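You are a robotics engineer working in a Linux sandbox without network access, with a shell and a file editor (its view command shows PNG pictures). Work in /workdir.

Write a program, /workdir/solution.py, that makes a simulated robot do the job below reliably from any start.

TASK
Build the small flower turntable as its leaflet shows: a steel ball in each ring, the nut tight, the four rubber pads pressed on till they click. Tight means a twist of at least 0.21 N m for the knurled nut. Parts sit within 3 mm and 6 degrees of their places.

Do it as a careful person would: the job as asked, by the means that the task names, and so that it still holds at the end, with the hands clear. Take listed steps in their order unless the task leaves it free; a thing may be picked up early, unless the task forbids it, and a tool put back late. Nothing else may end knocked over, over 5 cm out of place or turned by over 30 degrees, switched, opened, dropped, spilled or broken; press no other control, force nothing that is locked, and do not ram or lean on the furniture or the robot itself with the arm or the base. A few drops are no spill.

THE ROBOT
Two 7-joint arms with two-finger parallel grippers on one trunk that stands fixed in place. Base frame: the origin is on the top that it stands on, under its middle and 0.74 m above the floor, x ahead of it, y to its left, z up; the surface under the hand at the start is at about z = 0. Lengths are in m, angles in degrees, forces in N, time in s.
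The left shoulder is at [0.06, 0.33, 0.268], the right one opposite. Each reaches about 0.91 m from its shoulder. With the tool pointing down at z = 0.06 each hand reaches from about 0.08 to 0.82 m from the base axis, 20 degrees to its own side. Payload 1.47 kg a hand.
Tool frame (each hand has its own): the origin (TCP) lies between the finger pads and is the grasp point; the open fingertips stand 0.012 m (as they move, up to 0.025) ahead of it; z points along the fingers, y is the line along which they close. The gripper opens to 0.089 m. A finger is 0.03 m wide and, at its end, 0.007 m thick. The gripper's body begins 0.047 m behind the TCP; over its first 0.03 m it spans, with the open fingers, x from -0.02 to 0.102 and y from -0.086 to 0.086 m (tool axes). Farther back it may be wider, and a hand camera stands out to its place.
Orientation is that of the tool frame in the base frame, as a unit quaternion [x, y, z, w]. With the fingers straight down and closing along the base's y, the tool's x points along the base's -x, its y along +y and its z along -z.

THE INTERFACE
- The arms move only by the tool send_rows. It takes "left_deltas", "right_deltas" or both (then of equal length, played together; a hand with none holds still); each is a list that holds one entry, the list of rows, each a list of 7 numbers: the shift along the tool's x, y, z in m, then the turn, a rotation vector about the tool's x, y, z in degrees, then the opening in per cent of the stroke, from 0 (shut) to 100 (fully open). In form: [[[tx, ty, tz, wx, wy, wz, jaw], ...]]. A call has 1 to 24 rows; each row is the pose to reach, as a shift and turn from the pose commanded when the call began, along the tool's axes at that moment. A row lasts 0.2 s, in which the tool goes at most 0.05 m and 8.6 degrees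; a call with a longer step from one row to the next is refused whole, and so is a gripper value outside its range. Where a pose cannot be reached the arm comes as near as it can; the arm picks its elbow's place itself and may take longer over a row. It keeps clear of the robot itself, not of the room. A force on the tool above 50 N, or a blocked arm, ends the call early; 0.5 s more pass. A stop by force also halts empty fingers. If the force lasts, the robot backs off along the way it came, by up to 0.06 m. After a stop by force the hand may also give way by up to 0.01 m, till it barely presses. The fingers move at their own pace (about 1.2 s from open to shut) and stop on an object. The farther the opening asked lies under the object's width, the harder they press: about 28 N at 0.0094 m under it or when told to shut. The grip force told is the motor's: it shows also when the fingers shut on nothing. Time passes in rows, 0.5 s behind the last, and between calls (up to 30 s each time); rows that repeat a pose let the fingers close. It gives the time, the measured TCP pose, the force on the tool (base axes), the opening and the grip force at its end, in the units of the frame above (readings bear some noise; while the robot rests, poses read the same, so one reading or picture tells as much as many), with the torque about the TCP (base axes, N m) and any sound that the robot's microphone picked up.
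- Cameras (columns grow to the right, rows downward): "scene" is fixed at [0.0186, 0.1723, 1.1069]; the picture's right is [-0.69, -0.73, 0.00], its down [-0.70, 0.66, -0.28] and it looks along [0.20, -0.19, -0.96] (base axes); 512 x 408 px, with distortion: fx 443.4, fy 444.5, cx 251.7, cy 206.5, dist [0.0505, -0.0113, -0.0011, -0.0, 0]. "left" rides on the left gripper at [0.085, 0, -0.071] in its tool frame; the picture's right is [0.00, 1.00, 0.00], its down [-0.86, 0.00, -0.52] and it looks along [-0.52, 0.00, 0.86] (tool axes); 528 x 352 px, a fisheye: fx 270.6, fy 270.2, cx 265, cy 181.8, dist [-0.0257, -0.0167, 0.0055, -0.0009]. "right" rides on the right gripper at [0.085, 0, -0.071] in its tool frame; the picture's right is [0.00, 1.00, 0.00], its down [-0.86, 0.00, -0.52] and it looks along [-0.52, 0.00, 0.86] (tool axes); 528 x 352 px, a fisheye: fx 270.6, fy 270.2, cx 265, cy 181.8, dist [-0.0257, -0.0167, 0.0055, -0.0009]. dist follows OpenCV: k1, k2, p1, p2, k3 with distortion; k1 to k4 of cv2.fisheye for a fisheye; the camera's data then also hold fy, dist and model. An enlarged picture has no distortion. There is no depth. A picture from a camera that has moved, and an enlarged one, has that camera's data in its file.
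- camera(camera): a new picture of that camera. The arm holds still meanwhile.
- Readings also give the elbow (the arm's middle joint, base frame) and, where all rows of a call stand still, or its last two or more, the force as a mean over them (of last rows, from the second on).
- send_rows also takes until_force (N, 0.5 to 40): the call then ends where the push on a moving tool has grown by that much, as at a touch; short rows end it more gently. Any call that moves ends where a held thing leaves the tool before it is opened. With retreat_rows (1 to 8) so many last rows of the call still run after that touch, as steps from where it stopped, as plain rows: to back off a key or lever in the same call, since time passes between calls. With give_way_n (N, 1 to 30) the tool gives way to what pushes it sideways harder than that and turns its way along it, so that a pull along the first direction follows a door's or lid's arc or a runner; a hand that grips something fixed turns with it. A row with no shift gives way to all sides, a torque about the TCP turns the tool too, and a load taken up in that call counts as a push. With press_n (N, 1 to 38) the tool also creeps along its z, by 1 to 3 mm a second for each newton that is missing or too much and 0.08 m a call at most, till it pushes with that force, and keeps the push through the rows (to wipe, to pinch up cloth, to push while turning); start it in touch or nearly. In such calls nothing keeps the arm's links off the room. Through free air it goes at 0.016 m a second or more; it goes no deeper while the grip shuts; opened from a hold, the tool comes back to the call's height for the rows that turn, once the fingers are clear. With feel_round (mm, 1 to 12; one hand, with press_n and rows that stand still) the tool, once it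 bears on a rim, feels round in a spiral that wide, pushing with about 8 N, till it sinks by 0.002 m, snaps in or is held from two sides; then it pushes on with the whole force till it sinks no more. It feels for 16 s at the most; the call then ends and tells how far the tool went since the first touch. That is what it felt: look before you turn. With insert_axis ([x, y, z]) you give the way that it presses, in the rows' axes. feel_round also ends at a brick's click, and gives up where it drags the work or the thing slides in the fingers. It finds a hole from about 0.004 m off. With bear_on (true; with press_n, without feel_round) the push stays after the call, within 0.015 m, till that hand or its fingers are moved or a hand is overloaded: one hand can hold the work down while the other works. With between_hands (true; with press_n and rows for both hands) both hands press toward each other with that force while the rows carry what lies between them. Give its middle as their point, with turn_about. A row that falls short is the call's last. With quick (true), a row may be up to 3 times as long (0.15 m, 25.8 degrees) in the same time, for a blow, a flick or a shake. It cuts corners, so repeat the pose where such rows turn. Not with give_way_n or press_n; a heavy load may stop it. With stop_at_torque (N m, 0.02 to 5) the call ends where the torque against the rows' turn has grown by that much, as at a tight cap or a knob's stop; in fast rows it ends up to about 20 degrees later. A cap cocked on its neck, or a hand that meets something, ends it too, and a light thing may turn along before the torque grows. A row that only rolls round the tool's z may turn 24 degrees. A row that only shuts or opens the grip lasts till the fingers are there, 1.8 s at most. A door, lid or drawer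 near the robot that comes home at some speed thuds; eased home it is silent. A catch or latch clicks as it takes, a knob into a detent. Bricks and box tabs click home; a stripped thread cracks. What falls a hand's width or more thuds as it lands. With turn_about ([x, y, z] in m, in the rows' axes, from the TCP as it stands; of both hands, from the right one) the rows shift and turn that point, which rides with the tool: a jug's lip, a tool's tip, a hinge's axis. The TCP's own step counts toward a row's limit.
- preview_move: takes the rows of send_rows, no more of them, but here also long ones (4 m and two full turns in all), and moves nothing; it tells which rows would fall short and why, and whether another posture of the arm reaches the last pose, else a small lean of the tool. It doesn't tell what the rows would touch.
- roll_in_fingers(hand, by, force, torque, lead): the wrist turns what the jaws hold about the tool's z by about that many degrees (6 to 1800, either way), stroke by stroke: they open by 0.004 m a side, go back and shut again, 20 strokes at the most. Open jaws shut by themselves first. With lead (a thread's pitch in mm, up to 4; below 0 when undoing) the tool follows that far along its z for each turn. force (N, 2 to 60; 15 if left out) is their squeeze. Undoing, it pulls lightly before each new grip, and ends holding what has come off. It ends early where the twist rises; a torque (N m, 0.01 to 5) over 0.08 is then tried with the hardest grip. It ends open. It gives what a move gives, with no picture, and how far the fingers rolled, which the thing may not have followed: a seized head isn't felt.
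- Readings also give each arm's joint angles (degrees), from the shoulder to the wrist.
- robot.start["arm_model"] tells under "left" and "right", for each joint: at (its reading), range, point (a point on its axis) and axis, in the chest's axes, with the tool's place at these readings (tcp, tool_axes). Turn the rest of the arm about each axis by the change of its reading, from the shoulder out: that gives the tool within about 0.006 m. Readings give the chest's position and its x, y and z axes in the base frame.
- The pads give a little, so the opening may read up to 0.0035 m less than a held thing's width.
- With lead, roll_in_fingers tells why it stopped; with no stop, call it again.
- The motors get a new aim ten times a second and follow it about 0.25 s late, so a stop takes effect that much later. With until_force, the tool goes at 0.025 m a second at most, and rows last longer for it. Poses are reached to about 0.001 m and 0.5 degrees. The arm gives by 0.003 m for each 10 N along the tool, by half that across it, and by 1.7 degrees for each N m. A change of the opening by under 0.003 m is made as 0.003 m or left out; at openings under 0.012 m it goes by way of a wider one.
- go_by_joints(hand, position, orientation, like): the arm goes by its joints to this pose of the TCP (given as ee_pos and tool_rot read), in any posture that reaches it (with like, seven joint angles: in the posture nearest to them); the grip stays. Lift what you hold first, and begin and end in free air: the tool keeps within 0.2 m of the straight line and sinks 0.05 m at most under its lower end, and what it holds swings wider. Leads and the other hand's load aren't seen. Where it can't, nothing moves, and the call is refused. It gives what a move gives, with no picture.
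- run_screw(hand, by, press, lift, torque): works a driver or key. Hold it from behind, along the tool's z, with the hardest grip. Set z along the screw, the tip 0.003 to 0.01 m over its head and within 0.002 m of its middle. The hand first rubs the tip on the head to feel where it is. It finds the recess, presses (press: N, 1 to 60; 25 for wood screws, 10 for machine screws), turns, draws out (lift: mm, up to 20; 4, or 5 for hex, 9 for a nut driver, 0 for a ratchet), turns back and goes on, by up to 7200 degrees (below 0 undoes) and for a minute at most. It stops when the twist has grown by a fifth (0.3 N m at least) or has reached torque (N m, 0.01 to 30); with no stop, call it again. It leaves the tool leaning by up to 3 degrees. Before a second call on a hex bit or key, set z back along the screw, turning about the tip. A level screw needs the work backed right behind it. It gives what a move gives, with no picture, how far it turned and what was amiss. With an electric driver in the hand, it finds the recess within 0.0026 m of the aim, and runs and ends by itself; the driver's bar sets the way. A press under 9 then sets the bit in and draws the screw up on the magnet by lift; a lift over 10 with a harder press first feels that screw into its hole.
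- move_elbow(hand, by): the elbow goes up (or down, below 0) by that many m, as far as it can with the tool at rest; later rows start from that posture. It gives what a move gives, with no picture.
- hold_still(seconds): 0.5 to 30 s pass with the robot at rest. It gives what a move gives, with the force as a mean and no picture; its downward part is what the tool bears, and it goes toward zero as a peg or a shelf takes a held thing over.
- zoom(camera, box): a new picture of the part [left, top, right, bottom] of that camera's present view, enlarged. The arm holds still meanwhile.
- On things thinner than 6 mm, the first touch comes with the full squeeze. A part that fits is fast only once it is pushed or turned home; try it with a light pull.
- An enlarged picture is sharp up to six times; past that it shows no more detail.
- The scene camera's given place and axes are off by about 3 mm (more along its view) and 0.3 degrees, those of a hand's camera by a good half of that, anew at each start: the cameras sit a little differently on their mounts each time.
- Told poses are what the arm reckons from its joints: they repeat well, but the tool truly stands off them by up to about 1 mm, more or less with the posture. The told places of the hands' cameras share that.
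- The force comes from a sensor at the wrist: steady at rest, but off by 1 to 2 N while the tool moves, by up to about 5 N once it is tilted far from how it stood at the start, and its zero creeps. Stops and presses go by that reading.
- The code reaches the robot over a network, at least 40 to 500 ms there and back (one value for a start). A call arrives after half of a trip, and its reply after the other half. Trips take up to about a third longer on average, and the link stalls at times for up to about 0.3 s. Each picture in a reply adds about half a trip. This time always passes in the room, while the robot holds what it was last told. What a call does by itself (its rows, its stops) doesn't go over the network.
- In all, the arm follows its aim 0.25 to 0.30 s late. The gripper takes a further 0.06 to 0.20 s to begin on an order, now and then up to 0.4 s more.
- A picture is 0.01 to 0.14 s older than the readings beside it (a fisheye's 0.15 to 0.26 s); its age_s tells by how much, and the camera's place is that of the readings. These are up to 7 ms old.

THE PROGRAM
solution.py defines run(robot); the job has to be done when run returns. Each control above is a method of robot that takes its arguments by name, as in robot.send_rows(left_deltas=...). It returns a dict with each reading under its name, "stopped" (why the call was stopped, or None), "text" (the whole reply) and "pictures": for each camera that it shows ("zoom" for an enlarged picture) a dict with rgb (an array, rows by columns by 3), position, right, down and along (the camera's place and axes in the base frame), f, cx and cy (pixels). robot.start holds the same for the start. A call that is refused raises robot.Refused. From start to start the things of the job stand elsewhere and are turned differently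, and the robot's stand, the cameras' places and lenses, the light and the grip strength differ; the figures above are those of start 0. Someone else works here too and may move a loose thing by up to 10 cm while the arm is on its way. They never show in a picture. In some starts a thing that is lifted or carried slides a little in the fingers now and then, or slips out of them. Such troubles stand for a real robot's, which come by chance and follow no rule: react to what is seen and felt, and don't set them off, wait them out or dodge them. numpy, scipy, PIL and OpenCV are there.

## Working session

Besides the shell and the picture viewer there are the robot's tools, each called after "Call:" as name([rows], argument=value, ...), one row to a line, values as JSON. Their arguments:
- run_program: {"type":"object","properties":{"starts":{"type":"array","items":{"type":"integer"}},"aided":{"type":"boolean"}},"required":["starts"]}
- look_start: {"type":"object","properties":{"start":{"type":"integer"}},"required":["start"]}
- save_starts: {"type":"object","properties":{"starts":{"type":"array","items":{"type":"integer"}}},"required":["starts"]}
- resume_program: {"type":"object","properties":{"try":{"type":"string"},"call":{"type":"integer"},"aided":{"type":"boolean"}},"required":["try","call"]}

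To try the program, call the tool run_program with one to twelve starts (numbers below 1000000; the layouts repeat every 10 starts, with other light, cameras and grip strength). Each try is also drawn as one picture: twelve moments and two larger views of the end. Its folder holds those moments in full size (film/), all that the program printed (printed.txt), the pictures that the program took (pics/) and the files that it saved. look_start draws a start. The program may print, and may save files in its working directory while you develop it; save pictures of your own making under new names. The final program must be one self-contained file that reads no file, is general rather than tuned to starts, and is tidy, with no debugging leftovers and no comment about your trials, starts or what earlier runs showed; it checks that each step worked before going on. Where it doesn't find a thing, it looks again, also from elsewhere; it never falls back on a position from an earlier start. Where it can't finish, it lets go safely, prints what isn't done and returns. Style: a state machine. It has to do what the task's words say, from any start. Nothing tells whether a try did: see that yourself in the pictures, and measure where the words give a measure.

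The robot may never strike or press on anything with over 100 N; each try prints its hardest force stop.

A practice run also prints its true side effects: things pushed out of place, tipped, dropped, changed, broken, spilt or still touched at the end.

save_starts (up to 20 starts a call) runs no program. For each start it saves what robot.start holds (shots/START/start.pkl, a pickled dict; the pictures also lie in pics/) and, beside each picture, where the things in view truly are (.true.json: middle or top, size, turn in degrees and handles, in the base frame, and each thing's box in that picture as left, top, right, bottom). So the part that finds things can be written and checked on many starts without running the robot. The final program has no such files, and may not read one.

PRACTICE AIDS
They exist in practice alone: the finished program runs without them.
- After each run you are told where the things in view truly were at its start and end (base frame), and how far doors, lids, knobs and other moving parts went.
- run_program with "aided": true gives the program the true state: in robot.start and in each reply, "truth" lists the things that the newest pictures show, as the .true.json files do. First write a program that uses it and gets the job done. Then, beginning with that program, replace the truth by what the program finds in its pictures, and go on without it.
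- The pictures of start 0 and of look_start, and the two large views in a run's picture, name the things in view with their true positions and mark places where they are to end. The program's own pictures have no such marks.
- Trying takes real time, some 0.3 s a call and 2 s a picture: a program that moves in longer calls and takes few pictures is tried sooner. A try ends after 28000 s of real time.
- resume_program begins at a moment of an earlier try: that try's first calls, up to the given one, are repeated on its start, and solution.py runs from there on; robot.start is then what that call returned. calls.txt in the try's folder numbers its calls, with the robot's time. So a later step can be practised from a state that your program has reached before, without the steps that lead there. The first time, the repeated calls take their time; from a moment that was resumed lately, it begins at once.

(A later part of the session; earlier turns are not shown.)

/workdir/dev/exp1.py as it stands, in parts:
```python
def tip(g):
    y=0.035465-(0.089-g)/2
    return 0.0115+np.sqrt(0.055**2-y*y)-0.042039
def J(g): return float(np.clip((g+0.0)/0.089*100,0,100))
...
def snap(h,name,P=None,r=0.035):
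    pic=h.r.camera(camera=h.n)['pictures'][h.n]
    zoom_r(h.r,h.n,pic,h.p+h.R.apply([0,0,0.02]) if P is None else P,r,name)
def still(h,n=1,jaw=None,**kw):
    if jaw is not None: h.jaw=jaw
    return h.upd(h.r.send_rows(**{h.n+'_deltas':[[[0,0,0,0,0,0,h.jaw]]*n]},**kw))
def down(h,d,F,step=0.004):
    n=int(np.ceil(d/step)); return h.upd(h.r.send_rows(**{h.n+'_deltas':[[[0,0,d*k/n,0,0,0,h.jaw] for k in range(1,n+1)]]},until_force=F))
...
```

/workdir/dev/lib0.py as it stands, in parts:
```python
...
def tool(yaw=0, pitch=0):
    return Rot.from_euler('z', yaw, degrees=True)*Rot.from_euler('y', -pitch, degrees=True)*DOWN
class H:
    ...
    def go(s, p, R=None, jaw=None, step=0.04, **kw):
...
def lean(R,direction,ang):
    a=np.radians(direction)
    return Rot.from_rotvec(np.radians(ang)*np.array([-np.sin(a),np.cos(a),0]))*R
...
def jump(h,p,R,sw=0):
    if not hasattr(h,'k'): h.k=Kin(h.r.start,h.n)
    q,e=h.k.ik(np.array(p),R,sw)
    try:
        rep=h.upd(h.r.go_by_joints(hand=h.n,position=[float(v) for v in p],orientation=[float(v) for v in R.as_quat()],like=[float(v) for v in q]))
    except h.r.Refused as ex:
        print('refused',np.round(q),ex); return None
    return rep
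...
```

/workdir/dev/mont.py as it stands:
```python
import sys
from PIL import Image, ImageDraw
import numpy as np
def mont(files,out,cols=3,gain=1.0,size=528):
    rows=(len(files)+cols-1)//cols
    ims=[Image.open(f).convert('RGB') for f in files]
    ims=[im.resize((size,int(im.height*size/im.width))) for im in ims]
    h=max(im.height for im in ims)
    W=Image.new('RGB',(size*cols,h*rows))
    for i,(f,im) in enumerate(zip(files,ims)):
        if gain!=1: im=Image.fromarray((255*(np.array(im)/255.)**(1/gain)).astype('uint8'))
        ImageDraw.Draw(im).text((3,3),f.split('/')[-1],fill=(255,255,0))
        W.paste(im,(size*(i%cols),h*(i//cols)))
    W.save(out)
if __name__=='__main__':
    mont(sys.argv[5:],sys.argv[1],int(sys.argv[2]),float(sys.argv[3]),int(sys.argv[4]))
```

```bash
cd /workdir/runs/010_start6; head -9 printed.txt | cut -c1-420; ls *.png; python3 ../../dev/mont.py /tmp/m1.png 4 1.2 400 roll0.png nut_done.png pad0_over.png pad0_on.png pad0_done.png pad1_over.png pad1_on.png pad1_done.png
```

```text
roll [ 0.2897 -0.0424  0.0864] gap 0.042 F [ 0.1 -0.2  0.8] M [0.03, 0.01, 0.01] gf 0.1 {'time': '362.0', 'fingers rolled': '1080.0', 'strokes': '7'}
['time: 362.0', 'fingers rolled: 1080.0', 'strokes: 7'] [21.9, -5.3, 29.5, 148.4, 5.8, 36.5, 66.3]
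roll [ 0.2894 -0.0417  0.0823] gap 0.042 F [ 0.1 -0.1  1.1] M [0.02, 0.01, 0.01] gf 0.1 {'time': '427.0', 'fingers rolled': '990.0', 'strokes': '7'}
['time: 427.0', 'fingers rolled: 990.0', 'strokes: 7'] [16.6, -4.9, 35.0, 148.7, 6.3, 35.5, 156.3]
roll [ 0.2891 -0.042   0.0818] gap 0.042 F [0.3 0.1 1. ] M [-0.01, 0.05, 0.01] gf 0.1 {'stopped': 'the twist at the wrist rose to the torque asked for', 'time': '451.0', 'fingers rolled': '85.0', 'strokes': '3'}
['time: 451.0', 'fingers rolled: 85.0', 'strokes: 3', 'stopped: the twist at the wrist rose to the torque asked for'] [21.5, -4.7, 30.2, 148.9, 4.9, 35.3, 80.4]
pad0 touch [0.4587 0.0965 0.0243] gap 0.036 F [0.2 0.2 0.2] M [-0.02, 0.03, 0.0] gf 0.1 {'stopped': "stopped in row 6 (left hand): the force on the tool changed by as much as was asked; the commanded pose now lies on the row's line, as far along as th", 'time': '465.3'}
pad0 grip [0.4585 0.0967 0.0334] gap 0.0219 F [ 0.3  0.2 -0.1] M [-0.04, 0.04, -0.01] gf 21.1 {'time': '468.1'}
pad0 lift [0.459  0.0967 0.1199] gap 0.0219 F [ 0.1  0.2 -0.4] M [-0.04, 0.01, -0.01] gf 21.5 {'time': '469.8'}
film.png
nut_done.png
pad0_done.png
pad0_held.png
pad0_on.png
pad0_over.png
pad1_done.png
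pad1_held.png
pad1_on.png
pad1_over.png
roll0.png
roll1.png
roll2.png
```

View /tmp/m1.png

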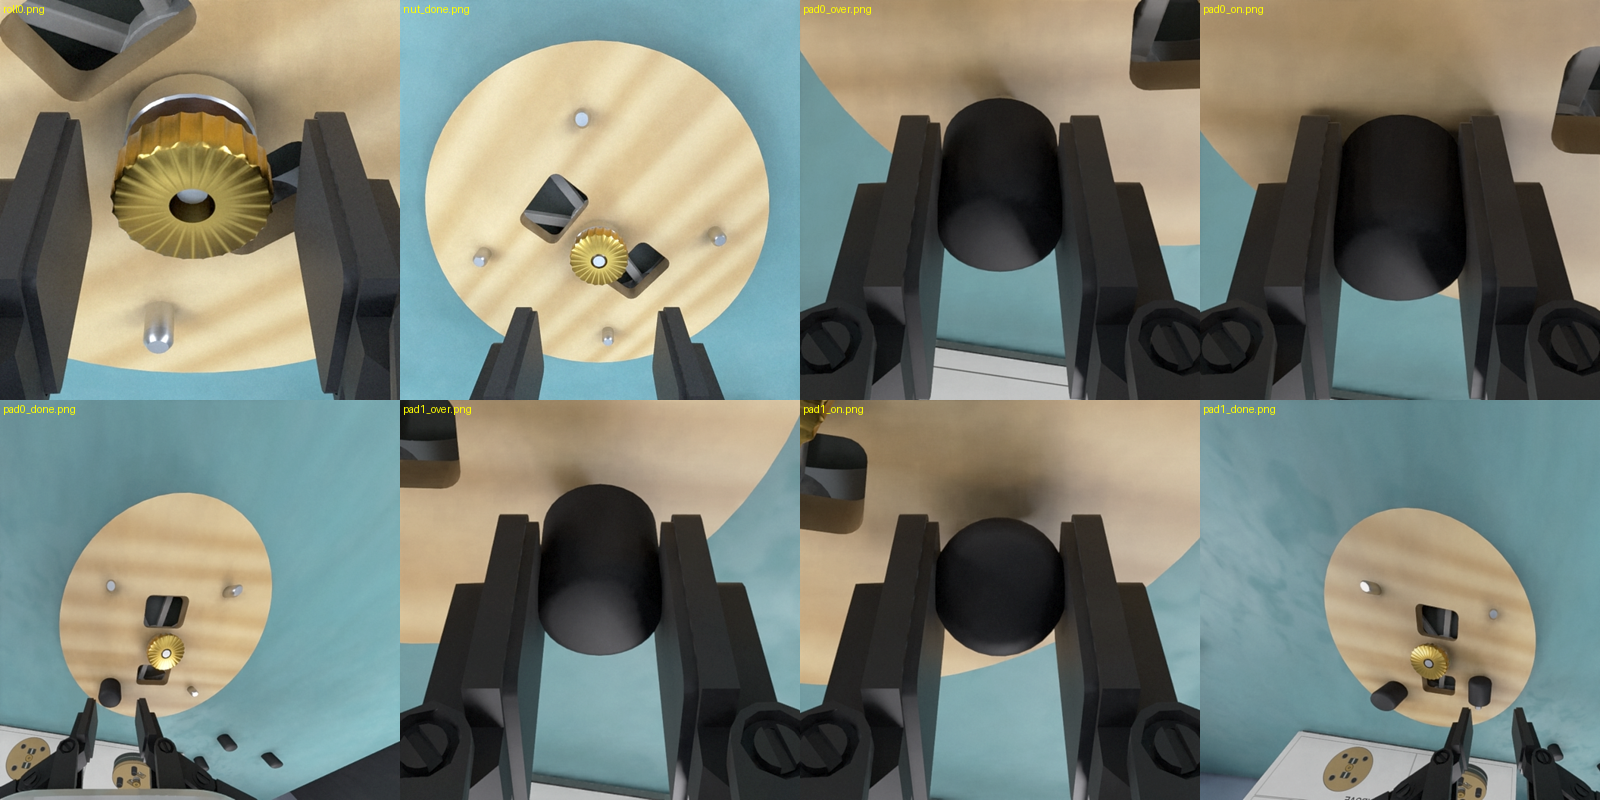

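```bash
cd /workdir; cat > dev/exp3.py <<'E'
def truth(rep,name): return [t for t in rep.get('truth',[]) if t['name']==name]
def run(robot):
    L=H(robot,'left'); R=H(robot,'right')
    T0=robot.start['truth']; known={}
    def see(h):
        rep=robot.camera(camera=h.n)
        for t in rep['truth']:
            L0=known.setdefault(t['name'],[])
            if not any(np.linalg.norm(np.subtract(t['centre'],u))<0.002 for u in L0):
                L0.append(t['centre']); 
                if t['name'] in ('brass bush','ball cage','plywood disc','thick washer','knurled nut','green spindle base','ball block','rubber pad') and len(L0)>(4 if 'pad' in t['name'] else 1): print('   new place',rep['time'],t['name'],t['centre'],t['tilt'])
        return rep
    for t in T0: known.setdefault(t['name'],[]).append(t['centre'])
    jump(L,[0.30,0.33,0.30],tool(90)); jump(R,[0.33,-0.2,0.2],tool(-40))
    def chk(h,tag):
        if h.rep['stopped'] and 'changed by' not in h.rep['stopped']: print('   STOP',tag,h.rep['time'],h.p,h.gap,h.rep['stopped'][:160],h.rep.get('heard')); return True
    def job(h,name,tag,yaw,w,floor,lift,op,dest,zseat):
        c=[t for t in T0 if t['name']==name][int(tag[-1]) if tag[-1].isdigit() else 0]
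        xy=np.array(c['centre'][:2]); Q=tool(yaw(c)); h.go([*h.p[:2],max(h.p[2],0.13)]); h.go([*xy,0.13],Q,jaw=J(w+op))
        z=floor+tip(w+op)
        for zz in (0.13,z+0.035):
            h.go([*xy,zz],Q)
            C=truth(see(h),name)
            if not C: print(tag,'not seen'); return
            c=min(C,key=lambda t:np.linalg.norm(t['centre'][:2]-xy))
            if np.linalg.norm(c['centre'][:2]-xy)>0.003: print(tag,'MOVED at',zz,xy,c['centre']); xy=np.array(c['centre'][:2]); Q=tool(yaw(c)); h.go([*h.p[:2],.13]); h.go([*xy,.13],Q); h.go([*xy,zz],Q)
        h.go([*xy,z+0.008],Q); down(h,0.012,3,0.002)
        h.go(h.p+[0,0,lift+tip(w)-tip(w+op)]); still(h,jaw=J(w-0.0105)); z=h.p[2]; t0=h.rep['time']; g0=h.gap
        def rel():
            C=truth(see(h),name)
            if not C: return None
            c=min(C,key=lambda t:np.linalg.norm(t['centre']-h.p)); return [*np.round(1000*h.R.inv().apply(c['centre']-h.p)).astype(int).tolist(),c['tilt']]
        out=[rel()]
        for p in ([*h.p[:2],0.12],[*dest,0.12]):
            h.go(p,step=0.03)
            if chk(h,tag):
                snap(h,tag+'_lost'); still(h,10); print('   ',rel()); return
            out.append(rel())
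        if None in out or np.abs(np.subtract(out[0],out[-1])).max()>1: print(tag,'SLID',t0,out,g0,h.gap); snap(h,tag+'_slid')
        h.go([*dest,z+0.073 if 'ball' not in tag else z+.03]); chk(h,tag); down(h,0.075-zseat if 'ball' not in tag else .02,3,.004); chk(h,tag)
        if 'ball' not in tag and h.p[2]>z+zseat+0.002: still(h,2,press_n=8,feel_round=4); print(tag,'felt',round(h.p[2]-z-zseat,4))
        still(h,jaw=J(w+0.008)); h.go([*h.p[:2],0.12])
    B=np.array(truth(robot.start,'green spindle base')[0]['centre'][:2])
    job(R,'brass bush','bush',lambda c:-25,.018,0,.012,.012,B,.02)
    job(R,'ball cage','cage',lambda c:c['yaw'],.034,.006,.0004,.008,B,.02)
    for i in range(8):
        C=truth(see(R),'ball cage'); y=C[0]['yaw'] if C else y
        a=np.radians(y+45*i)
        job(R,'steel ball',f'ball{i}',lambda c:-70,.016,.014,.0008,.008,B+.06*np.array([np.cos(a),np.sin(a)]),.015)
    jump(R,[0.30,-0.36,0.30],tool(-90))
    job(L,'plywood disc','disc',lambda c:c['yaw']+180,.036,0,.002,.014,B,.036)
    jump(L,[0.30,0.33,0.30],tool(90))
    job(R,'thick washer','washer',lambda c:-25,.028,0,.001,.012,B,.049)
    job(R,'knurled nut','nut',lambda c:-25,.030,0,.001,.012,B,.064)
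    print('end')
E
cat dev/lib0.py dev/exp1.py dev/exp3.py > solution.py
```

```text
(no output)
```

Call:
run_program(starts=[5,15,16,17,8,18], aided=true)

```text
start 5: the program crashed; ended at 19 s after 15 calls; force stops 0; side effects: tt bush is still touched; picture: runs/011_start5/film.png
truly, at the start (base frame, m): green spindle base middle [0.367, -0.041, 0.035], turned -81.0 degrees; brass bush middle [0.458, -0.18, 0.015], turned -90.0 degrees; ball cage middle [0.237, -0.248, 0.005], turned -84.0 degrees; steel ball middle [0.315, -0.386, 0.019], turned -90.0 degrees; steel ball middle [0.357, -0.386, 0.019], turned -90.0 degrees; steel ball middle [0.399, -0.385, 0.019], turned -90.0 degrees; steel ball middle [0.441, -0.385, 0.019], turned -90.0 degrees; steel ball middle [0.315, -0.428, 0.019], turned -90.0 degrees; steel ball middle [0.357, -0.428, 0.019], turned -90.0 degrees; steel ball middle [0.399, -0.427, 0.019], turned -90.0 degrees; steel ball middle [0.441, -0.427, 0.019], turned -90.0 degrees; plywood disc middle [0.314, 0.212, 0.012], turned -83.0 degrees; thick washer middle [0.381, -0.292, 0.004], turned -98.0 degrees; knurled nut middle [0.501, -0.287, 0.006], turned -99.0 degrees; rubber pad middle [0.459, 0.106, 0.013], turned -95.0 degrees; rubber pad middle [0.457, 0.177, 0.013], turned -77.0 degrees
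truly, at the end (base frame, m): green spindle base middle [0.367, -0.041, 0.035], turned -81.0 degrees; brass bush middle [0.459, -0.18, 0.097], turned -92.0 degrees; ball cage middle [0.237, -0.248, 0.005], turned -84.0 degrees; steel ball middle [0.315, -0.386, 0.019], turned -90.0 degrees; steel ball middle [0.357, -0.386, 0.019], turned -90.0 degrees; steel ball middle [0.399, -0.385, 0.019], turned -90.0 degrees; steel ball middle [0.441, -0.385, 0.019], turned -90.0 degrees; steel ball middle [0.315, -0.428, 0.019], turned -90.0 degrees; steel ball middle [0.357, -0.428, 0.019], turned -90.0 degrees; steel ball middle [0.399, -0.427, 0.019], turned -90.0 degrees; steel ball middle [0.441, -0.427, 0.019], turned -90.0 degrees; plywood disc middle [0.314, 0.212, 0.012], turned -83.0 degrees; thick washer middle [0.381, -0.292, 0.004], turned -98.0 degrees; knurled nut middle [0.501, -0.287, 0.006], turned -99.0 degrees; rubber pad middle [0.459, 0.106, 0.013], turned -95.0 degrees; rubber pad middle [0.457, 0.177, 0.013], turned -77.0 degrees
Traceback (most recent call last):
  File "solution.py", line 200, in run
    job(R,'brass bush','bush',lambda c:-25,.018,0,.012,.012,B,.02)
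    ~~~^^^^^^^^^^^^^^^^^^^^^^^^^^^^^^^^^^^^^^^^^^^^^^^^^^^^^^^^^^^
  File "solution.py", line 194, in job
    out.append(rel())
               ~~~^^
  File "solution.py", line 186, in rel
    C=truth(see(h),name)
            ~~~^^^
  File "solution.py", line 167, in see
    if t['name'] in ('brass bush','ball cage','plywood disc','thick washer','knurled nut','green spindle base','ball block','rubber pad') and len(L0)>(4 if 'pad' in t['name'] else 1): print('   new place',rep['time'],t['name'],t['centre'],t['tilt'])
                                                                                                                                                                                                             ~~~^^^^^^^^
KeyError: 'time'

start 15: the program crashed; ended at 20 s after 15 calls; force stops 0; side effects: tt bush is still touched; picture: runs/011_start15/film.png
truly, at the start (base frame, m): green spindle base middle [0.367, -0.041, 0.035], turned -81.0 degrees; brass bush middle [0.458, -0.18, 0.015], turned -90.0 degrees; ball cage middle [0.237, -0.248, 0.005], turned -84.0 degrees; steel ball middle [0.315, -0.386, 0.019], turned -90.0 degrees; steel ball middle [0.357, -0.386, 0.019], turned -90.0 degrees; steel ball middle [0.399, -0.385, 0.019], turned -90.0 degrees; steel ball middle [0.441, -0.385, 0.019], turned -90.0 degrees; steel ball middle [0.315, -0.428, 0.019], turned -90.0 degrees; steel ball middle [0.357, -0.428, 0.019], turned -90.0 degrees; steel ball middle [0.399, -0.427, 0.019], turned -90.0 degrees; steel ball middle [0.441, -0.427, 0.019], turned -90.0 degrees; plywood disc middle [0.314, 0.212, 0.012], turned -83.0 degrees; thick washer middle [0.381, -0.292, 0.004], turned -98.0 degrees; knurled nut middle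 [0.501, -0.287, 0.006], turned -99.0 degrees; rubber pad middle [0.459, 0.106, 0.013], turned -95.0 degrees; rubber pad middle [0.457, 0.177, 0.013], turned -77.0 degrees
truly, at the end (base frame, m): green spindle base middle [0.367, -0.041, 0.035], turned -81.0 degrees; brass bush middle [0.458, -0.18, 0.098], turned -92.0 degrees; ball cage middle [0.237, -0.248, 0.005], turned -84.0 degrees; steel ball middle [0.315, -0.386, 0.019], turned -90.0 degrees; steel ball middle [0.357, -0.386, 0.019], turned -90.0 degrees; steel ball middle [0.399, -0.385, 0.019], turned -90.0 degrees; steel ball middle [0.441, -0.385, 0.019], turned -90.0 degrees; steel ball middle [0.315, -0.428, 0.019], turned -90.0 degrees; steel ball middle [0.357, -0.428, 0.019], turned -90.0 degrees; steel ball middle [0.399, -0.427, 0.019], turned -90.0 degrees; steel ball middle [0.441, -0.427, 0.019], turned -90.0 degrees; plywood disc middle [0.314, 0.212, 0.012], turned -83.0 degrees; thick washer middle [0.381, -0.292, 0.004], turned -98.0 degrees; knurled nut middle [0.501, -0.287, 0.006], turned -99.0 degrees; rubber pad middle [0.459, 0.106, 0.013], turned -95.0 degrees; rubber pad middle [0.457, 0.177, 0.013], turned -77.0 degrees
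Traceback (most recent call last):
  File "solution.py", line 200, in run
    job(R,'brass bush','bush',lambda c:-25,.018,0,.012,.012,B,.02)
    ~~~^^^^^^^^^^^^^^^^^^^^^^^^^^^^^^^^^^^^^^^^^^^^^^^^^^^^^^^^^^^
  File "solution.py", line 194, in job
    out.append(rel())
               ~~~^^
  File "solution.py", line 186, in rel
    C=truth(see(h),name)
            ~~~^^^
  File "solution.py", line 167, in see
    if t['name'] in ('brass bush','ball cage','plywood disc','thick washer','knurled nut','green spindle base','ball block','rubber pad') and len(L0)>(4 if 'pad' in t['name'] else 1): print('   new place',rep['time'],t['name'],t['centre'],t['tilt'])
                                                                                                                                                                                                             ~~~^^^^^^^^
KeyError: 'time'

start 16: the program crashed; ended at 22 s after 15 calls; force stops 0; side effects: tt bush is still touched; picture: runs/011_start16/film.png
truly, at the start (base frame, m): green spindle base middle [0.289, -0.042, 0.035], turned -91.0 degrees; brass bush middle [0.431, -0.156, 0.015], turned -82.0 degrees; ball cage middle [0.289, -0.255, 0.005], turned -87.0 degrees; steel ball middle [0.259, -0.452, 0.019], turned -56.0 degrees; steel ball middle [0.294, -0.429, 0.019], turned -56.0 degrees; steel ball middle [0.329, -0.406, 0.019], turned -56.0 degrees; steel ball middle [0.364, -0.383, 0.019], turned -56.0 degrees; steel ball middle [0.282, -0.487, 0.019], turned -56.0 degrees; steel ball middle [0.317, -0.464, 0.019], turned -56.0 degrees; steel ball middle [0.352, -0.441, 0.019], turned -56.0 degrees; steel ball middle [0.387, -0.418, 0.019], turned -56.0 degrees; plywood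 disc middle [0.275, 0.192, 0.012], turned -73.0 degrees; thick washer middle [0.417, -0.215, 0.004], turned -75.0 degrees; knurled nut middle [0.462, -0.284, 0.006], turned -75.0 degrees; rubber pad middle [0.459, 0.096, 0.013], turned -51.0 degrees; rubber pad middle [0.521, 0.179, 0.013], turned -65.0 degrees
truly, at the end (base frame, m): green spindle base middle [0.289, -0.042, 0.035], turned -91.0 degrees; brass bush middle [0.431, -0.157, 0.098], turned -82.0 degrees; ball cage middle [0.289, -0.255, 0.005], turned -87.0 degrees; steel ball middle [0.259, -0.452, 0.019], turned -56.0 degrees; steel ball middle [0.294, -0.429, 0.019], turned -56.0 degrees; steel ball middle [0.329, -0.406, 0.019], turned -56.0 degrees; steel ball middle [0.364, -0.383, 0.019], turned -56.0 degrees; steel ball middle [0.282, -0.487, 0.019], turned -56.0 degrees; steel ball middle [0.317, -0.464, 0.019], turned -56.0 degrees; steel ball middle [0.352, -0.441, 0.019], turned -56.0 degrees; steel ball middle [0.387, -0.418, 0.019], turned -56.0 degrees; plywood disc middle [0.275, 0.192, 0.012], turned -73.0 degrees; thick washer middle [0.417, -0.215, 0.004], turned -75.0 degrees; knurled nut middle [0.462, -0.284, 0.006], turned -75.0 degrees; rubber pad middle [0.459, 0.096, 0.013], turned -51.0 degrees; rubber pad middle [0.521, 0.179, 0.013], turned -65.0 degrees
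Traceback (most recent call last):
  File "solution.py", line 200, in run
    job(R,'brass bush','bush',lambda c:-25,.018,0,.012,.012,B,.02)
    ~~~^^^^^^^^^^^^^^^^^^^^^^^^^^^^^^^^^^^^^^^^^^^^^^^^^^^^^^^^^^^
  File "solution.py", line 194, in job
    out.append(rel())
               ~~~^^
  File "solution.py", line 186, in rel
    C=truth(see(h),name)
            ~~~^^^
  File "solution.py", line 167, in see
    if t['name'] in ('brass bush','ball cage','plywood disc','thick washer','knurled nut','green spindle base','ball block','rubber pad') and len(L0)>(4 if 'pad' in t['name'] else 1): print('   new place',rep['time'],t['name'],t['centre'],t['tilt'])
                                                                                                                                                                                                             ~~~^^^^^^^^
KeyError: 'time'

start 17: the program crashed; ended at 21 s after 15 calls; force stops 0; side effects: tt bush is still touched; picture: runs/011_start17/film.png
truly, at the start (base frame, m): green spindle base middle [0.337, -0.051, 0.035], turned -89.0 degrees; brass bush middle [0.464, -0.084, 0.015], turned -116.0 degrees; ball cage middle [0.213, -0.251, 0.005], turned -99.0 degrees; steel ball middle [0.247, -0.383, 0.019], turned -101.0 degrees; steel ball middle [0.288, -0.391, 0.019], turned -101.0 degrees; steel ball middle [0.33, -0.4, 0.019], turned -101.0 degrees; steel ball middle [0.371, -0.408, 0.019], turned -101.0 degrees; steel ball middle [0.239, -0.424, 0.019], turned -101.0 degrees; steel ball middle [0.28, -0.433, 0.019], turned -101.0 degrees; steel ball middle [0.321, -0.441, 0.019], turned -101.0 degrees; steel ball middle [0.362, -0.449, 0.019], turned -101.0 degrees;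 plywood disc middle [0.3, 0.204, 0.012], turned -88.0 degrees; thick washer middle [0.397, -0.199, 0.004], turned -105.0 degrees; knurled nut middle [0.441, -0.323, 0.006], turned -121.0 degrees; rubber pad middle [0.472, 0.057, 0.013], turned -100.0 degrees; rubber pad middle [0.454, 0.188, 0.013], turned -128.0 degrees
truly, at the end (base frame, m): green spindle base middle [0.337, -0.051, 0.035], turned -89.0 degrees; brass bush middle [0.464, -0.085, 0.097], turned -116.0 degrees; ball cage middle [0.213, -0.251, 0.005], turned -99.0 degrees; steel ball middle [0.247, -0.383, 0.019], turned -101.0 degrees; steel ball middle [0.288, -0.391, 0.019], turned -101.0 degrees; steel ball middle [0.33, -0.4, 0.019], turned -101.0 degrees; steel ball middle [0.371, -0.408, 0.019], turned -101.0 degrees; steel ball middle [0.239, -0.424, 0.019], turned -101.0 degrees; steel ball middle [0.28, -0.433, 0.019], turned -101.0 degrees; steel ball middle [0.321, -0.441, 0.019], turned -101.0 degrees; steel ball middle [0.362, -0.449, 0.019], turned -101.0 degrees; plywood disc middle [0.3, 0.204, 0.012], turned -88.0 degrees; thick washer middle [0.397, -0.199, 0.004], turned -105.0 degrees; knurled nut middle [0.441, -0.323, 0.006], turned -121.0 degrees; rubber pad middle [0.472, 0.057, 0.013], turned -100.0 degrees; rubber pad middle [0.454, 0.188, 0.013], turned -128.0 degrees
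Traceback (most recent call last):
  File "solution.py", line 200, in run
    job(R,'brass bush','bush',lambda c:-25,.018,0,.012,.012,B,.02)
    ~~~^^^^^^^^^^^^^^^^^^^^^^^^^^^^^^^^^^^^^^^^^^^^^^^^^^^^^^^^^^^
  File "solution.py", line 194, in job
    out.append(rel())
               ~~~^^
  File "solution.py", line 186, in rel
    C=truth(see(h),name)
            ~~~^^^
  File "solution.py", line 167, in see
    if t['name'] in ('brass bush','ball cage','plywood disc','thick washer','knurled nut','green spindle base','ball block','rubber pad') and len(L0)>(4 if 'pad' in t['name'] else 1): print('   new place',rep['time'],t['name'],t['centre'],t['tilt'])
                                                                                                                                                                                                             ~~~^^^^^^^^
KeyError: 'time'

start 8: the program crashed; ended at 17 s after 15 calls; force stops 0; side effects: tt bush is still touched; picture: runs/011_start8/film.png
truly, at the start (base frame, m): green spindle base middle [0.24, 0.13, 0.035], turned -93.0 degrees; brass bush middle [0.428, -0.002, 0.015], turned -87.0 degrees; ball cage middle [0.228, -0.09, 0.005], turned -86.0 degrees; steel ball middle [0.254, -0.252, 0.019], turned -74.0 degrees; steel ball middle [0.294, -0.24, 0.019], turned -74.0 degrees; steel ball middle [0.334, -0.229, 0.019], turned -74.0 degrees; steel ball middle [0.374, -0.217, 0.019], turned -74.0 degrees; steel ball middle [0.265, -0.293, 0.019], turned -74.0 degrees; steel ball middle [0.306, -0.281, 0.019], turned -74.0 degrees; steel ball middle [0.346, -0.269, 0.019], turned -74.0 degrees; steel ball middle [0.386, -0.257, 0.019], turned -74.0 degrees; plywood disc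 middle [0.28, 0.356, 0.012], turned -93.0 degrees; thick washer middle [0.347, -0.052, 0.004], turned -115.0 degrees; knurled nut middle [0.41, -0.131, 0.006], turned -94.0 degrees; rubber pad middle [0.389, 0.207, 0.013], turned -98.0 degrees; rubber pad middle [0.428, 0.328, 0.013], turned -76.0 degrees
truly, at the end (base frame, m): green spindle base middle [0.24, 0.13, 0.035], turned -93.0 degrees; brass bush middle [0.429, -0.002, 0.098], turned -93.0 degrees; ball cage middle [0.228, -0.09, 0.005], turned -86.0 degrees; steel ball middle [0.254, -0.252, 0.019], turned -74.0 degrees; steel ball middle [0.294, -0.24, 0.019], turned -74.0 degrees; steel ball middle [0.334, -0.229, 0.019], turned -74.0 degrees; steel ball middle [0.374, -0.217, 0.019], turned -74.0 degrees; steel ball middle [0.265, -0.293, 0.019], turned -74.0 degrees; steel ball middle [0.306, -0.281, 0.019], turned -74.0 degrees; steel ball middle [0.346, -0.269, 0.019], turned -74.0 degrees; steel ball middle [0.386, -0.257, 0.019], turned -74.0 degrees; plywood disc middle [0.28, 0.356, 0.012], turned -93.0 degrees; thick washer middle [0.347, -0.052, 0.004], turned -115.0 degrees; knurled nut middle [0.41, -0.131, 0.006], turned -94.0 degrees; rubber pad middle [0.389, 0.207, 0.013], turned -98.0 degrees; rubber pad middle [0.428, 0.328, 0.013], turned -76.0 degrees
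Traceback (most recent call last):
  File "solution.py", line 200, in run
    job(R,'brass bush','bush',lambda c:-25,.018,0,.012,.012,B,.02)
    ~~~^^^^^^^^^^^^^^^^^^^^^^^^^^^^^^^^^^^^^^^^^^^^^^^^^^^^^^^^^^^
  File "solution.py", line 194, in job
    out.append(rel())
               ~~~^^
  File "solution.py", line 186, in rel
    C=truth(see(h),name)
            ~~~^^^
  File "solution.py", line 167, in see
    if t['name'] in ('brass bush','ball cage','plywood disc','thick washer','knurled nut','green spindle base','ball block','rubber pad') and len(L0)>(4 if 'pad' in t['name'] else 1): print('   new place',rep['time'],t['name'],t['centre'],t['tilt'])
                                                                                                                                                                                                             ~~~^^^^^^^^
KeyError: 'time'

start 18: the program crashed; ended at 16 s after 15 calls; force stops 0; side effects: tt bush is still touched; picture: runs/011_start18/film.png
truly, at the start (base frame, m): green spindle base middle [0.24, 0.13, 0.035], turned -93.0 degrees; brass bush middle [0.428, -0.002, 0.015], turned -87.0 degrees; ball cage middle [0.228, -0.09, 0.005], turned -86.0 degrees; steel ball middle [0.254, -0.252, 0.019], turned -74.0 degrees; steel ball middle [0.294, -0.24, 0.019], turned -74.0 degrees; steel ball middle [0.334, -0.229, 0.019], turned -74.0 degrees; steel ball middle [0.374, -0.217, 0.019], turned -74.0 degrees; steel ball middle [0.265, -0.293, 0.019], turned -74.0 degrees; steel ball middle [0.306, -0.281, 0.019], turned -74.0 degrees; steel ball middle [0.346, -0.269, 0.019], turned -74.0 degrees; steel ball middle [0.386, -0.257, 0.019], turned -74.0 degrees; plywood disc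 middle [0.28, 0.356, 0.012], turned -93.0 degrees; thick washer middle [0.347, -0.052, 0.004], turned -115.0 degrees; knurled nut middle [0.41, -0.131, 0.006], turned -94.0 degrees; rubber pad middle [0.389, 0.207, 0.013], turned -98.0 degrees; rubber pad middle [0.428, 0.328, 0.013], turned -76.0 degrees
truly, at the end (base frame, m): green spindle base middle [0.24, 0.13, 0.035], turned -93.0 degrees; brass bush middle [0.428, -0.002, 0.097], turned -92.0 degrees; ball cage middle [0.228, -0.09, 0.005], turned -86.0 degrees; steel ball middle [0.254, -0.252, 0.019], turned -74.0 degrees; steel ball middle [0.294, -0.24, 0.019], turned -74.0 degrees; steel ball middle [0.334, -0.229, 0.019], turned -74.0 degrees; steel ball middle [0.374, -0.217, 0.019], turned -74.0 degrees; steel ball middle [0.265, -0.293, 0.019], turned -74.0 degrees; steel ball middle [0.306, -0.281, 0.019], turned -74.0 degrees; steel ball middle [0.346, -0.269, 0.019], turned -74.0 degrees; steel ball middle [0.386, -0.257, 0.019], turned -74.0 degrees; plywood disc middle [0.28, 0.356, 0.012], turned -93.0 degrees; thick washer middle [0.347, -0.052, 0.004], turned -115.0 degrees; knurled nut middle [0.41, -0.131, 0.006], turned -94.0 degrees; rubber pad middle [0.389, 0.207, 0.013], turned -98.0 degrees; rubber pad middle [0.428, 0.328, 0.013], turned -76.0 degrees
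Traceback (most recent call last):
  File "solution.py", line 200, in run
    job(R,'brass bush','bush',lambda c:-25,.018,0,.012,.012,B,.02)
    ~~~^^^^^^^^^^^^^^^^^^^^^^^^^^^^^^^^^^^^^^^^^^^^^^^^^^^^^^^^^^^
  File "solution.py", line 194, in job
    out.append(rel())
               ~~~^^
  File "solution.py", line 186, in rel
    C=truth(see(h),name)
            ~~~^^^
  File "solution.py", line 167, in see
    if t['name'] in ('brass bush','ball cage','plywood disc','thick washer','knurled nut','green spindle base','ball block','rubber pad') and len(L0)>(4 if 'pad' in t['name'] else 1): print('   new place',rep['time'],t['name'],t['centre'],t['tilt'])
                                                                                                                                                                                                             ~~~^^^^^^^^
KeyError: 'time'
```

```bash
cd /workdir; sed -i "s/print('   new place',rep\['time'\]/h.gap>0.0 and t['centre'][2]<0.02 and print('   new place',h.rep['time']/" dev/exp3.py; cat dev/lib0.py dev/exp1.py dev/exp3.py > solution.py
```

```text
(no output)
```

Call:
run_program(starts=[5,16,17,18], aided=true)

```text
start 5: the program ran to its end; ended at 326 s after 264 calls; force stops 0; side effects: bay pot was pushed out of place; pressed on wally- with the arm or base; picture: runs/012_start5/film.png
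truly, at the start (base frame, m): green spindle base middle [0.367, -0.041, 0.035], turned -81.0 degrees; brass bush middle [0.458, -0.18, 0.015], turned -90.0 degrees; ball cage middle [0.237, -0.248, 0.005], turned -84.0 degrees; steel ball middle [0.315, -0.386, 0.019], turned -90.0 degrees; steel ball middle [0.357, -0.386, 0.019], turned -90.0 degrees; steel ball middle [0.399, -0.385, 0.019], turned -90.0 degrees; steel ball middle [0.441, -0.385, 0.019], turned -90.0 degrees; steel ball middle [0.315, -0.428, 0.019], turned -90.0 degrees; steel ball middle [0.357, -0.428, 0.019], turned -90.0 degrees; steel ball middle [0.399, -0.427, 0.019], turned -90.0 degrees; steel ball middle [0.441, -0.427, 0.019], turned -90.0 degrees; plywood disc middle [0.314, 0.212, 0.012], turned -83.0 degrees; thick washer middle [0.381, -0.292, 0.004], turned -98.0 degrees; knurled nut middle [0.501, -0.287, 0.006], turned -99.0 degrees; rubber pad middle [0.459, 0.106, 0.013], turned -95.0 degrees; rubber pad middle [0.457, 0.177, 0.013], turned -77.0 degrees
truly, at the end (base frame, m): green spindle base middle [0.368, -0.045, 0.035], turned -81.0 degrees; brass bush middle [0.368, -0.045, 0.035], turned -92.0 degrees; ball cage middle [0.297, -0.146, 0.019], turned -76.0 degrees; steel ball middle [0.378, -0.1, 0.028], turned -89.0 degrees; steel ball middle [0.315, -0.429, 0.019], turned -89.0 degrees; steel ball middle [0.319, -0.008, 0.028], turned -90.0 degrees; steel ball middle [0.309, -0.054, 0.028], turned -90.0 degrees; plywood disc middle [0.368, -0.046, 0.047], turned -85.0 degrees; thick washer middle [0.368, -0.045, 0.053], turned -92.0 degrees; knurled nut middle [0.368, -0.045, 0.07], turned -93.0 degrees; rubber pad middle [0.459, 0.106, 0.013], turned -95.0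 degrees; rubber pad middle [0.457, 0.177, 0.013], turned -77.0 degrees; rubber pad middle [0.466, 0.239, 0.013], turned -85.0 degrees; rubber pad middle [0.483, 0.321, 0.013], turned -107.0 degrees; turntable leaflet middle [0.608, 0.019, 0.133], turned -92.0 degrees; ball block middle [0.378, -0.407, 0.007], turned -89.0 degrees
bush felt -0.0003
   STOP cage 53.3 [ 0.3562 -0.0576  0.1208] 0.0231 stopped in row 9 (right hand): the held thing left the tool; the commanded pose is now the measured one None
    [-76, -63, 100, 12]
   new place 76.3 ball cage [0.3, -0.141, 0.019] 12
   STOP ball4 155.6 [ 0.3111 -0.4282  0.1017] 0.0048 stopped in row 3 (right hand): the held thing left the tool; the commanded pose is now the measured one None
    [-1, 2, 83, 1]
ball5 MOVED at 0.13 [ 0.357 -0.428] [0.354, -0.429, 0.019]
ball6 SLID 193.7 [[0, 0, 22, 1], [-1, 0, 21, 1], [-1, -1, 20, 1]] 0.016 0.016
   new place 231.4 ball cage [0.299, -0.144, 0.019] 12
disc felt -0.0002
   new place 272.8 ball cage [0.298, -0.146, 0.019] 10
washer felt -0.0005
nut felt 0.0001
end

start 16: the program ran to its end; ended at 363 s after 263 calls; force stops 0; side effects: none; picture: runs/012_start16/film.png
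truly, at the start (base frame, m): green spindle base middle [0.289, -0.042, 0.035], turned -91.0 degrees; brass bush middle [0.431, -0.156, 0.015], turned -82.0 degrees; ball cage middle [0.289, -0.255, 0.005], turned -87.0 degrees; steel ball middle [0.259, -0.452, 0.019], turned -56.0 degrees; steel ball middle [0.294, -0.429, 0.019], turned -56.0 degrees; steel ball middle [0.329, -0.406, 0.019], turned -56.0 degrees; steel ball middle [0.364, -0.383, 0.019], turned -56.0 degrees; steel ball middle [0.282, -0.487, 0.019], turned -56.0 degrees; steel ball middle [0.317, -0.464, 0.019], turned -56.0 degrees; steel ball middle [0.352, -0.441, 0.019], turned -56.0 degrees; steel ball middle [0.387, -0.418, 0.019], turned -56.0 degrees; plywood disc middle [0.275, 0.192, 0.012], turned -73.0 degrees; thick washer middle [0.417, -0.215, 0.004], turned -75.0 degrees; knurled nut middle [0.462, -0.284, 0.006], turned -75.0 degrees; rubber pad middle [0.459, 0.096, 0.013], turned -51.0 degrees; rubber pad middle [0.521, 0.179, 0.013], turned -65.0 degrees
truly, at the end (base frame, m): green spindle base middle [0.289, -0.048, 0.035], turned -91.0 degrees; brass bush middle [0.29, -0.048, 0.035], turned -87.0 degrees; ball cage middle [0.29, -0.047, 0.025], turned -87.0 degrees; steel ball middle [0.335, -0.086, 0.028], turned -57.0 degrees; steel ball middle [0.351, -0.043, 0.028], turned -60.0 degrees; steel ball middle [0.33, -0.002, 0.028], turned -63.0 degrees; steel ball middle [0.287, 0.013, 0.028], turned -55.0 degrees; plywood disc middle [0.289, -0.048, 0.047], turned -73.0 degrees; thick washer middle [0.289, -0.048, 0.053], turned -76.0 degrees; knurled nut middle [0.289, -0.048, 0.07], turned -93.0 degrees; rubber pad middle [0.459, 0.096, 0.013], turned -51.0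 degrees; rubber pad middle [0.521, 0.179, 0.013], turned -65.0 degrees; rubber pad middle [0.438, 0.183, 0.013], turned -120.0 degrees; rubber pad middle [0.466, 0.323, 0.013], turned -98.0 degrees; turntable leaflet middle [0.604, -0.079, 0.133], turned -89.0 degrees; ball block middle [0.322, -0.435, 0.007], turned -57.0 degrees
ball4 SLID 170.2 [[1, -1, 21, 0], [1, 1, 18, 2], [1, 0, 18, 2]] 0.0161 0.0161
disc felt 0.0002
nut felt -0.0033
end

start 17: the program ran to its end; ended at 301 s after 257 calls; force stops 0; side effects: pressed on wally- with the arm or base; picture: runs/012_start17/film.png
truly, at the start (base frame, m): green spindle base middle [0.337, -0.051, 0.035], turned -89.0 degrees; brass bush middle [0.464, -0.084, 0.015], turned -116.0 degrees; ball cage middle [0.213, -0.251, 0.005], turned -99.0 degrees; steel ball middle [0.247, -0.383, 0.019], turned -101.0 degrees; steel ball middle [0.288, -0.391, 0.019], turned -101.0 degrees; steel ball middle [0.33, -0.4, 0.019], turned -101.0 degrees; steel ball middle [0.371, -0.408, 0.019], turned -101.0 degrees; steel ball middle [0.239, -0.424, 0.019], turned -101.0 degrees; steel ball middle [0.28, -0.433, 0.019], turned -101.0 degrees; steel ball middle [0.321, -0.441, 0.019], turned -101.0 degrees; steel ball middle [0.362, -0.449, 0.019], turned -101.0 degrees; plywood disc middle [0.3, 0.204, 0.012], turned -88.0 degrees; thick washer middle [0.397, -0.199, 0.004], turned -105.0 degrees; knurled nut middle [0.441, -0.323, 0.006], turned -121.0 degrees; rubber pad middle [0.472, 0.057, 0.013], turned -100.0 degrees; rubber pad middle [0.454, 0.188, 0.013], turned -128.0 degrees
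truly, at the end (base frame, m): green spindle base middle [0.337, -0.051, 0.035], turned -89.0 degrees; ball cage middle [0.213, -0.251, 0.005], turned -99.0 degrees; steel ball middle [0.268, -0.317, 0.008], turned -105.0 degrees; steel ball middle [0.372, -0.098, 0.028], turned -101.0 degrees; steel ball middle [0.385, -0.015, 0.028], turned -101.0 degrees; steel ball middle [0.345, 0.008, 0.028], turned -100.0 degrees; steel ball middle [0.277, -0.041, 0.028], turned -102.0 degrees; plywood disc middle [0.337, -0.051, 0.047], turned -88.0 degrees; thick washer middle [0.337, -0.051, 0.053], turned -89.0 degrees; knurled nut middle [0.337, -0.051, 0.07], turned -121.0 degrees; rubber pad middle [0.472, 0.057, 0.013], turned -100.0 degrees; rubber pad middle [0.454, 0.188, 0.013], turned -128.0 degrees; rubber pad middle [0.517, 0.264, 0.013], turned -116.0 degrees; rubber pad middle [0.339, 0.369, 0.013], turned -120.0 degrees; turntable leaflet middle [0.602, -0.158, 0.133], turned -89.0 degrees; ball block middle [0.305, -0.416, 0.007], turned -102.0 degrees
bush felt -0.0002
   STOP cage 48.7 [ 0.2176 -0.2555  0.1159] 0.0229 stopped in row 1 (right hand): the arm was blocked (forearm on something outside); the commanded pose is now the measured one None
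    [2, -5, 111, 0]
   STOP ball0 66.4 [ 0.2696 -0.3084  0.12  ] 0.016 stopped in row 5 (right hand): the arm was blocked (forearm on something outside); the commanded pose is now the measured one None
    [0, -1, 21, 0]
washer felt 0.0138
end

start 18: the program ran to its end; ended at 336 s after 265 calls; force stops 0; side effects: pressed on wally- with the arm or base; picture: runs/012_start18/film.png
truly, at the start (base frame, m): green spindle base middle [0.24, 0.13, 0.035], turned -93.0 degrees; brass bush middle [0.428, -0.002, 0.015], turned -87.0 degrees; ball cage middle [0.228, -0.09, 0.005], turned -86.0 degrees; steel ball middle [0.254, -0.252, 0.019], turned -74.0 degrees; steel ball middle [0.294, -0.24, 0.019], turned -74.0 degrees; steel ball middle [0.334, -0.229, 0.019], turned -74.0 degrees; steel ball middle [0.374, -0.217, 0.019], turned -74.0 degrees; steel ball middle [0.265, -0.293, 0.019], turned -74.0 degrees; steel ball middle [0.306, -0.281, 0.019], turned -74.0 degrees; steel ball middle [0.346, -0.269, 0.019], turned -74.0 degrees; steel ball middle [0.386, -0.257, 0.019], turned -74.0 degrees; plywood disc middle [0.28, 0.356, 0.012], turned -93.0 degrees; thick washer middle [0.347, -0.052, 0.004], turned -115.0 degrees; knurled nut middle [0.41, -0.131, 0.006], turned -94.0 degrees; rubber pad middle [0.389, 0.207, 0.013], turned -98.0 degrees; rubber pad middle [0.428, 0.328, 0.013], turned -76.0 degrees
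truly, at the end (base frame, m): green spindle base middle [0.239, 0.129, 0.035], turned -92.0 degrees; ball cage middle [0.239, 0.13, 0.025], turned -86.0 degrees; steel ball middle [0.254, -0.252, 0.019], turned -74.0 degrees; steel ball middle [0.235, 0.19, 0.028], turned -75.0 degrees; plywood disc middle [0.238, 0.13, 0.047], turned -94.0 degrees; thick washer middle [0.239, 0.129, 0.053], turned -139.0 degrees; knurled nut middle [0.238, 0.128, 0.07], turned -93.0 degrees; rubber pad middle [0.389, 0.207, 0.013], turned -98.0 degrees; rubber pad middle [0.428, 0.328, 0.013], turned -76.0 degrees; rubber pad middle [0.41, 0.38, 0.013], turned -90.0 degrees; rubber pad middle [0.488, 0.382, 0.013], turned -76.0 degrees; turntable leaflet middle [0.57, 0.113, 0.133], turned -88.0 degrees; ball block middle [0.32, -0.254, 0.007], turned -74.0 degrees
bush felt -0.0001
ball0 SLID 65.1 [[-106, 15, 95, 0], [-106, 16, 104, 0], [-309, -1, 112, 0]] 0.0055 0.0055
disc felt 0.0
washer felt -0.0023
nut felt -0.0001
end
```

```bash
cd /workdir; cat > dev/exp4.py <<'E'
def run(robot):
    L=H(robot,'left'); R=H(robot,'right')
    jump(L,[0.30,0.40,0.30],tool(90))
    C=np.array([0.06,-0.33,0.0]); R.go(R.p,jaw=30)
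    def pr(): q=R.rep['right_joint angles']; return f"({q[2]:.0f},{q[3]:.0f},{R.rep['right_elbow'][1]:.2f})"
    for az,dy,z,ln,r0 in ((20,-110,.08,0,.18),(20,-110,.16,0,.18),(20,-40,.08,0,.2),(20,-180,.08,0,.18),(0,-140,.08,10,.14),(0,-180,.08,18,.12),(40,-130,.3,0,.2),(-20,-70,.08,0,.18)):
        e=np.array([np.cos(np.radians(az)),np.sin(np.radians(az)),0]); Q=lean(tool(az+dy),az,ln)
        if jump(R,C+0.32*e+[0,0,max(z,.12)],Q) is None: continue
        out=[]
        for r in np.arange(0.32,r0-.001,-0.02):
            R.go(C+r*e+[0,0,z],Q); out.append(f'{r:.2f}'+pr())
            if R.rep['right_elbow'][1]<-0.5: break
        for k in range(2): still(R,10); out.append('st'+pr())
        R.go(C+0.32*e+[0,0,z],Q); out.append('back'+pr())
        print(az,dy,z,ln,' '.join(out))
    jump(R,[.33,-.38,.12],tool(-90)); out=[]
    for k in range(6):
        for p in ([.33,-.38,.07],[.33,-.38,.12],[.3,.1,.12],[.3,.1,.09],[.3,.1,.12],[.33,-.38,.12]): R.go(p,tool(-90))
        out.append(pr())
    print(out)
    for d in (0.002,0.01,0.03):
        t=R.rep['time']; p=R.p+[0,0,-d]; jump(R,p,tool(-90)); print(d,R.p-p,R.rep['time']-t,R.rep['text'].split('\n')[-1][:80])
E
cat dev/lib0.py dev/exp1.py dev/exp4.py > solution.py
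```

```text
(no output)
```

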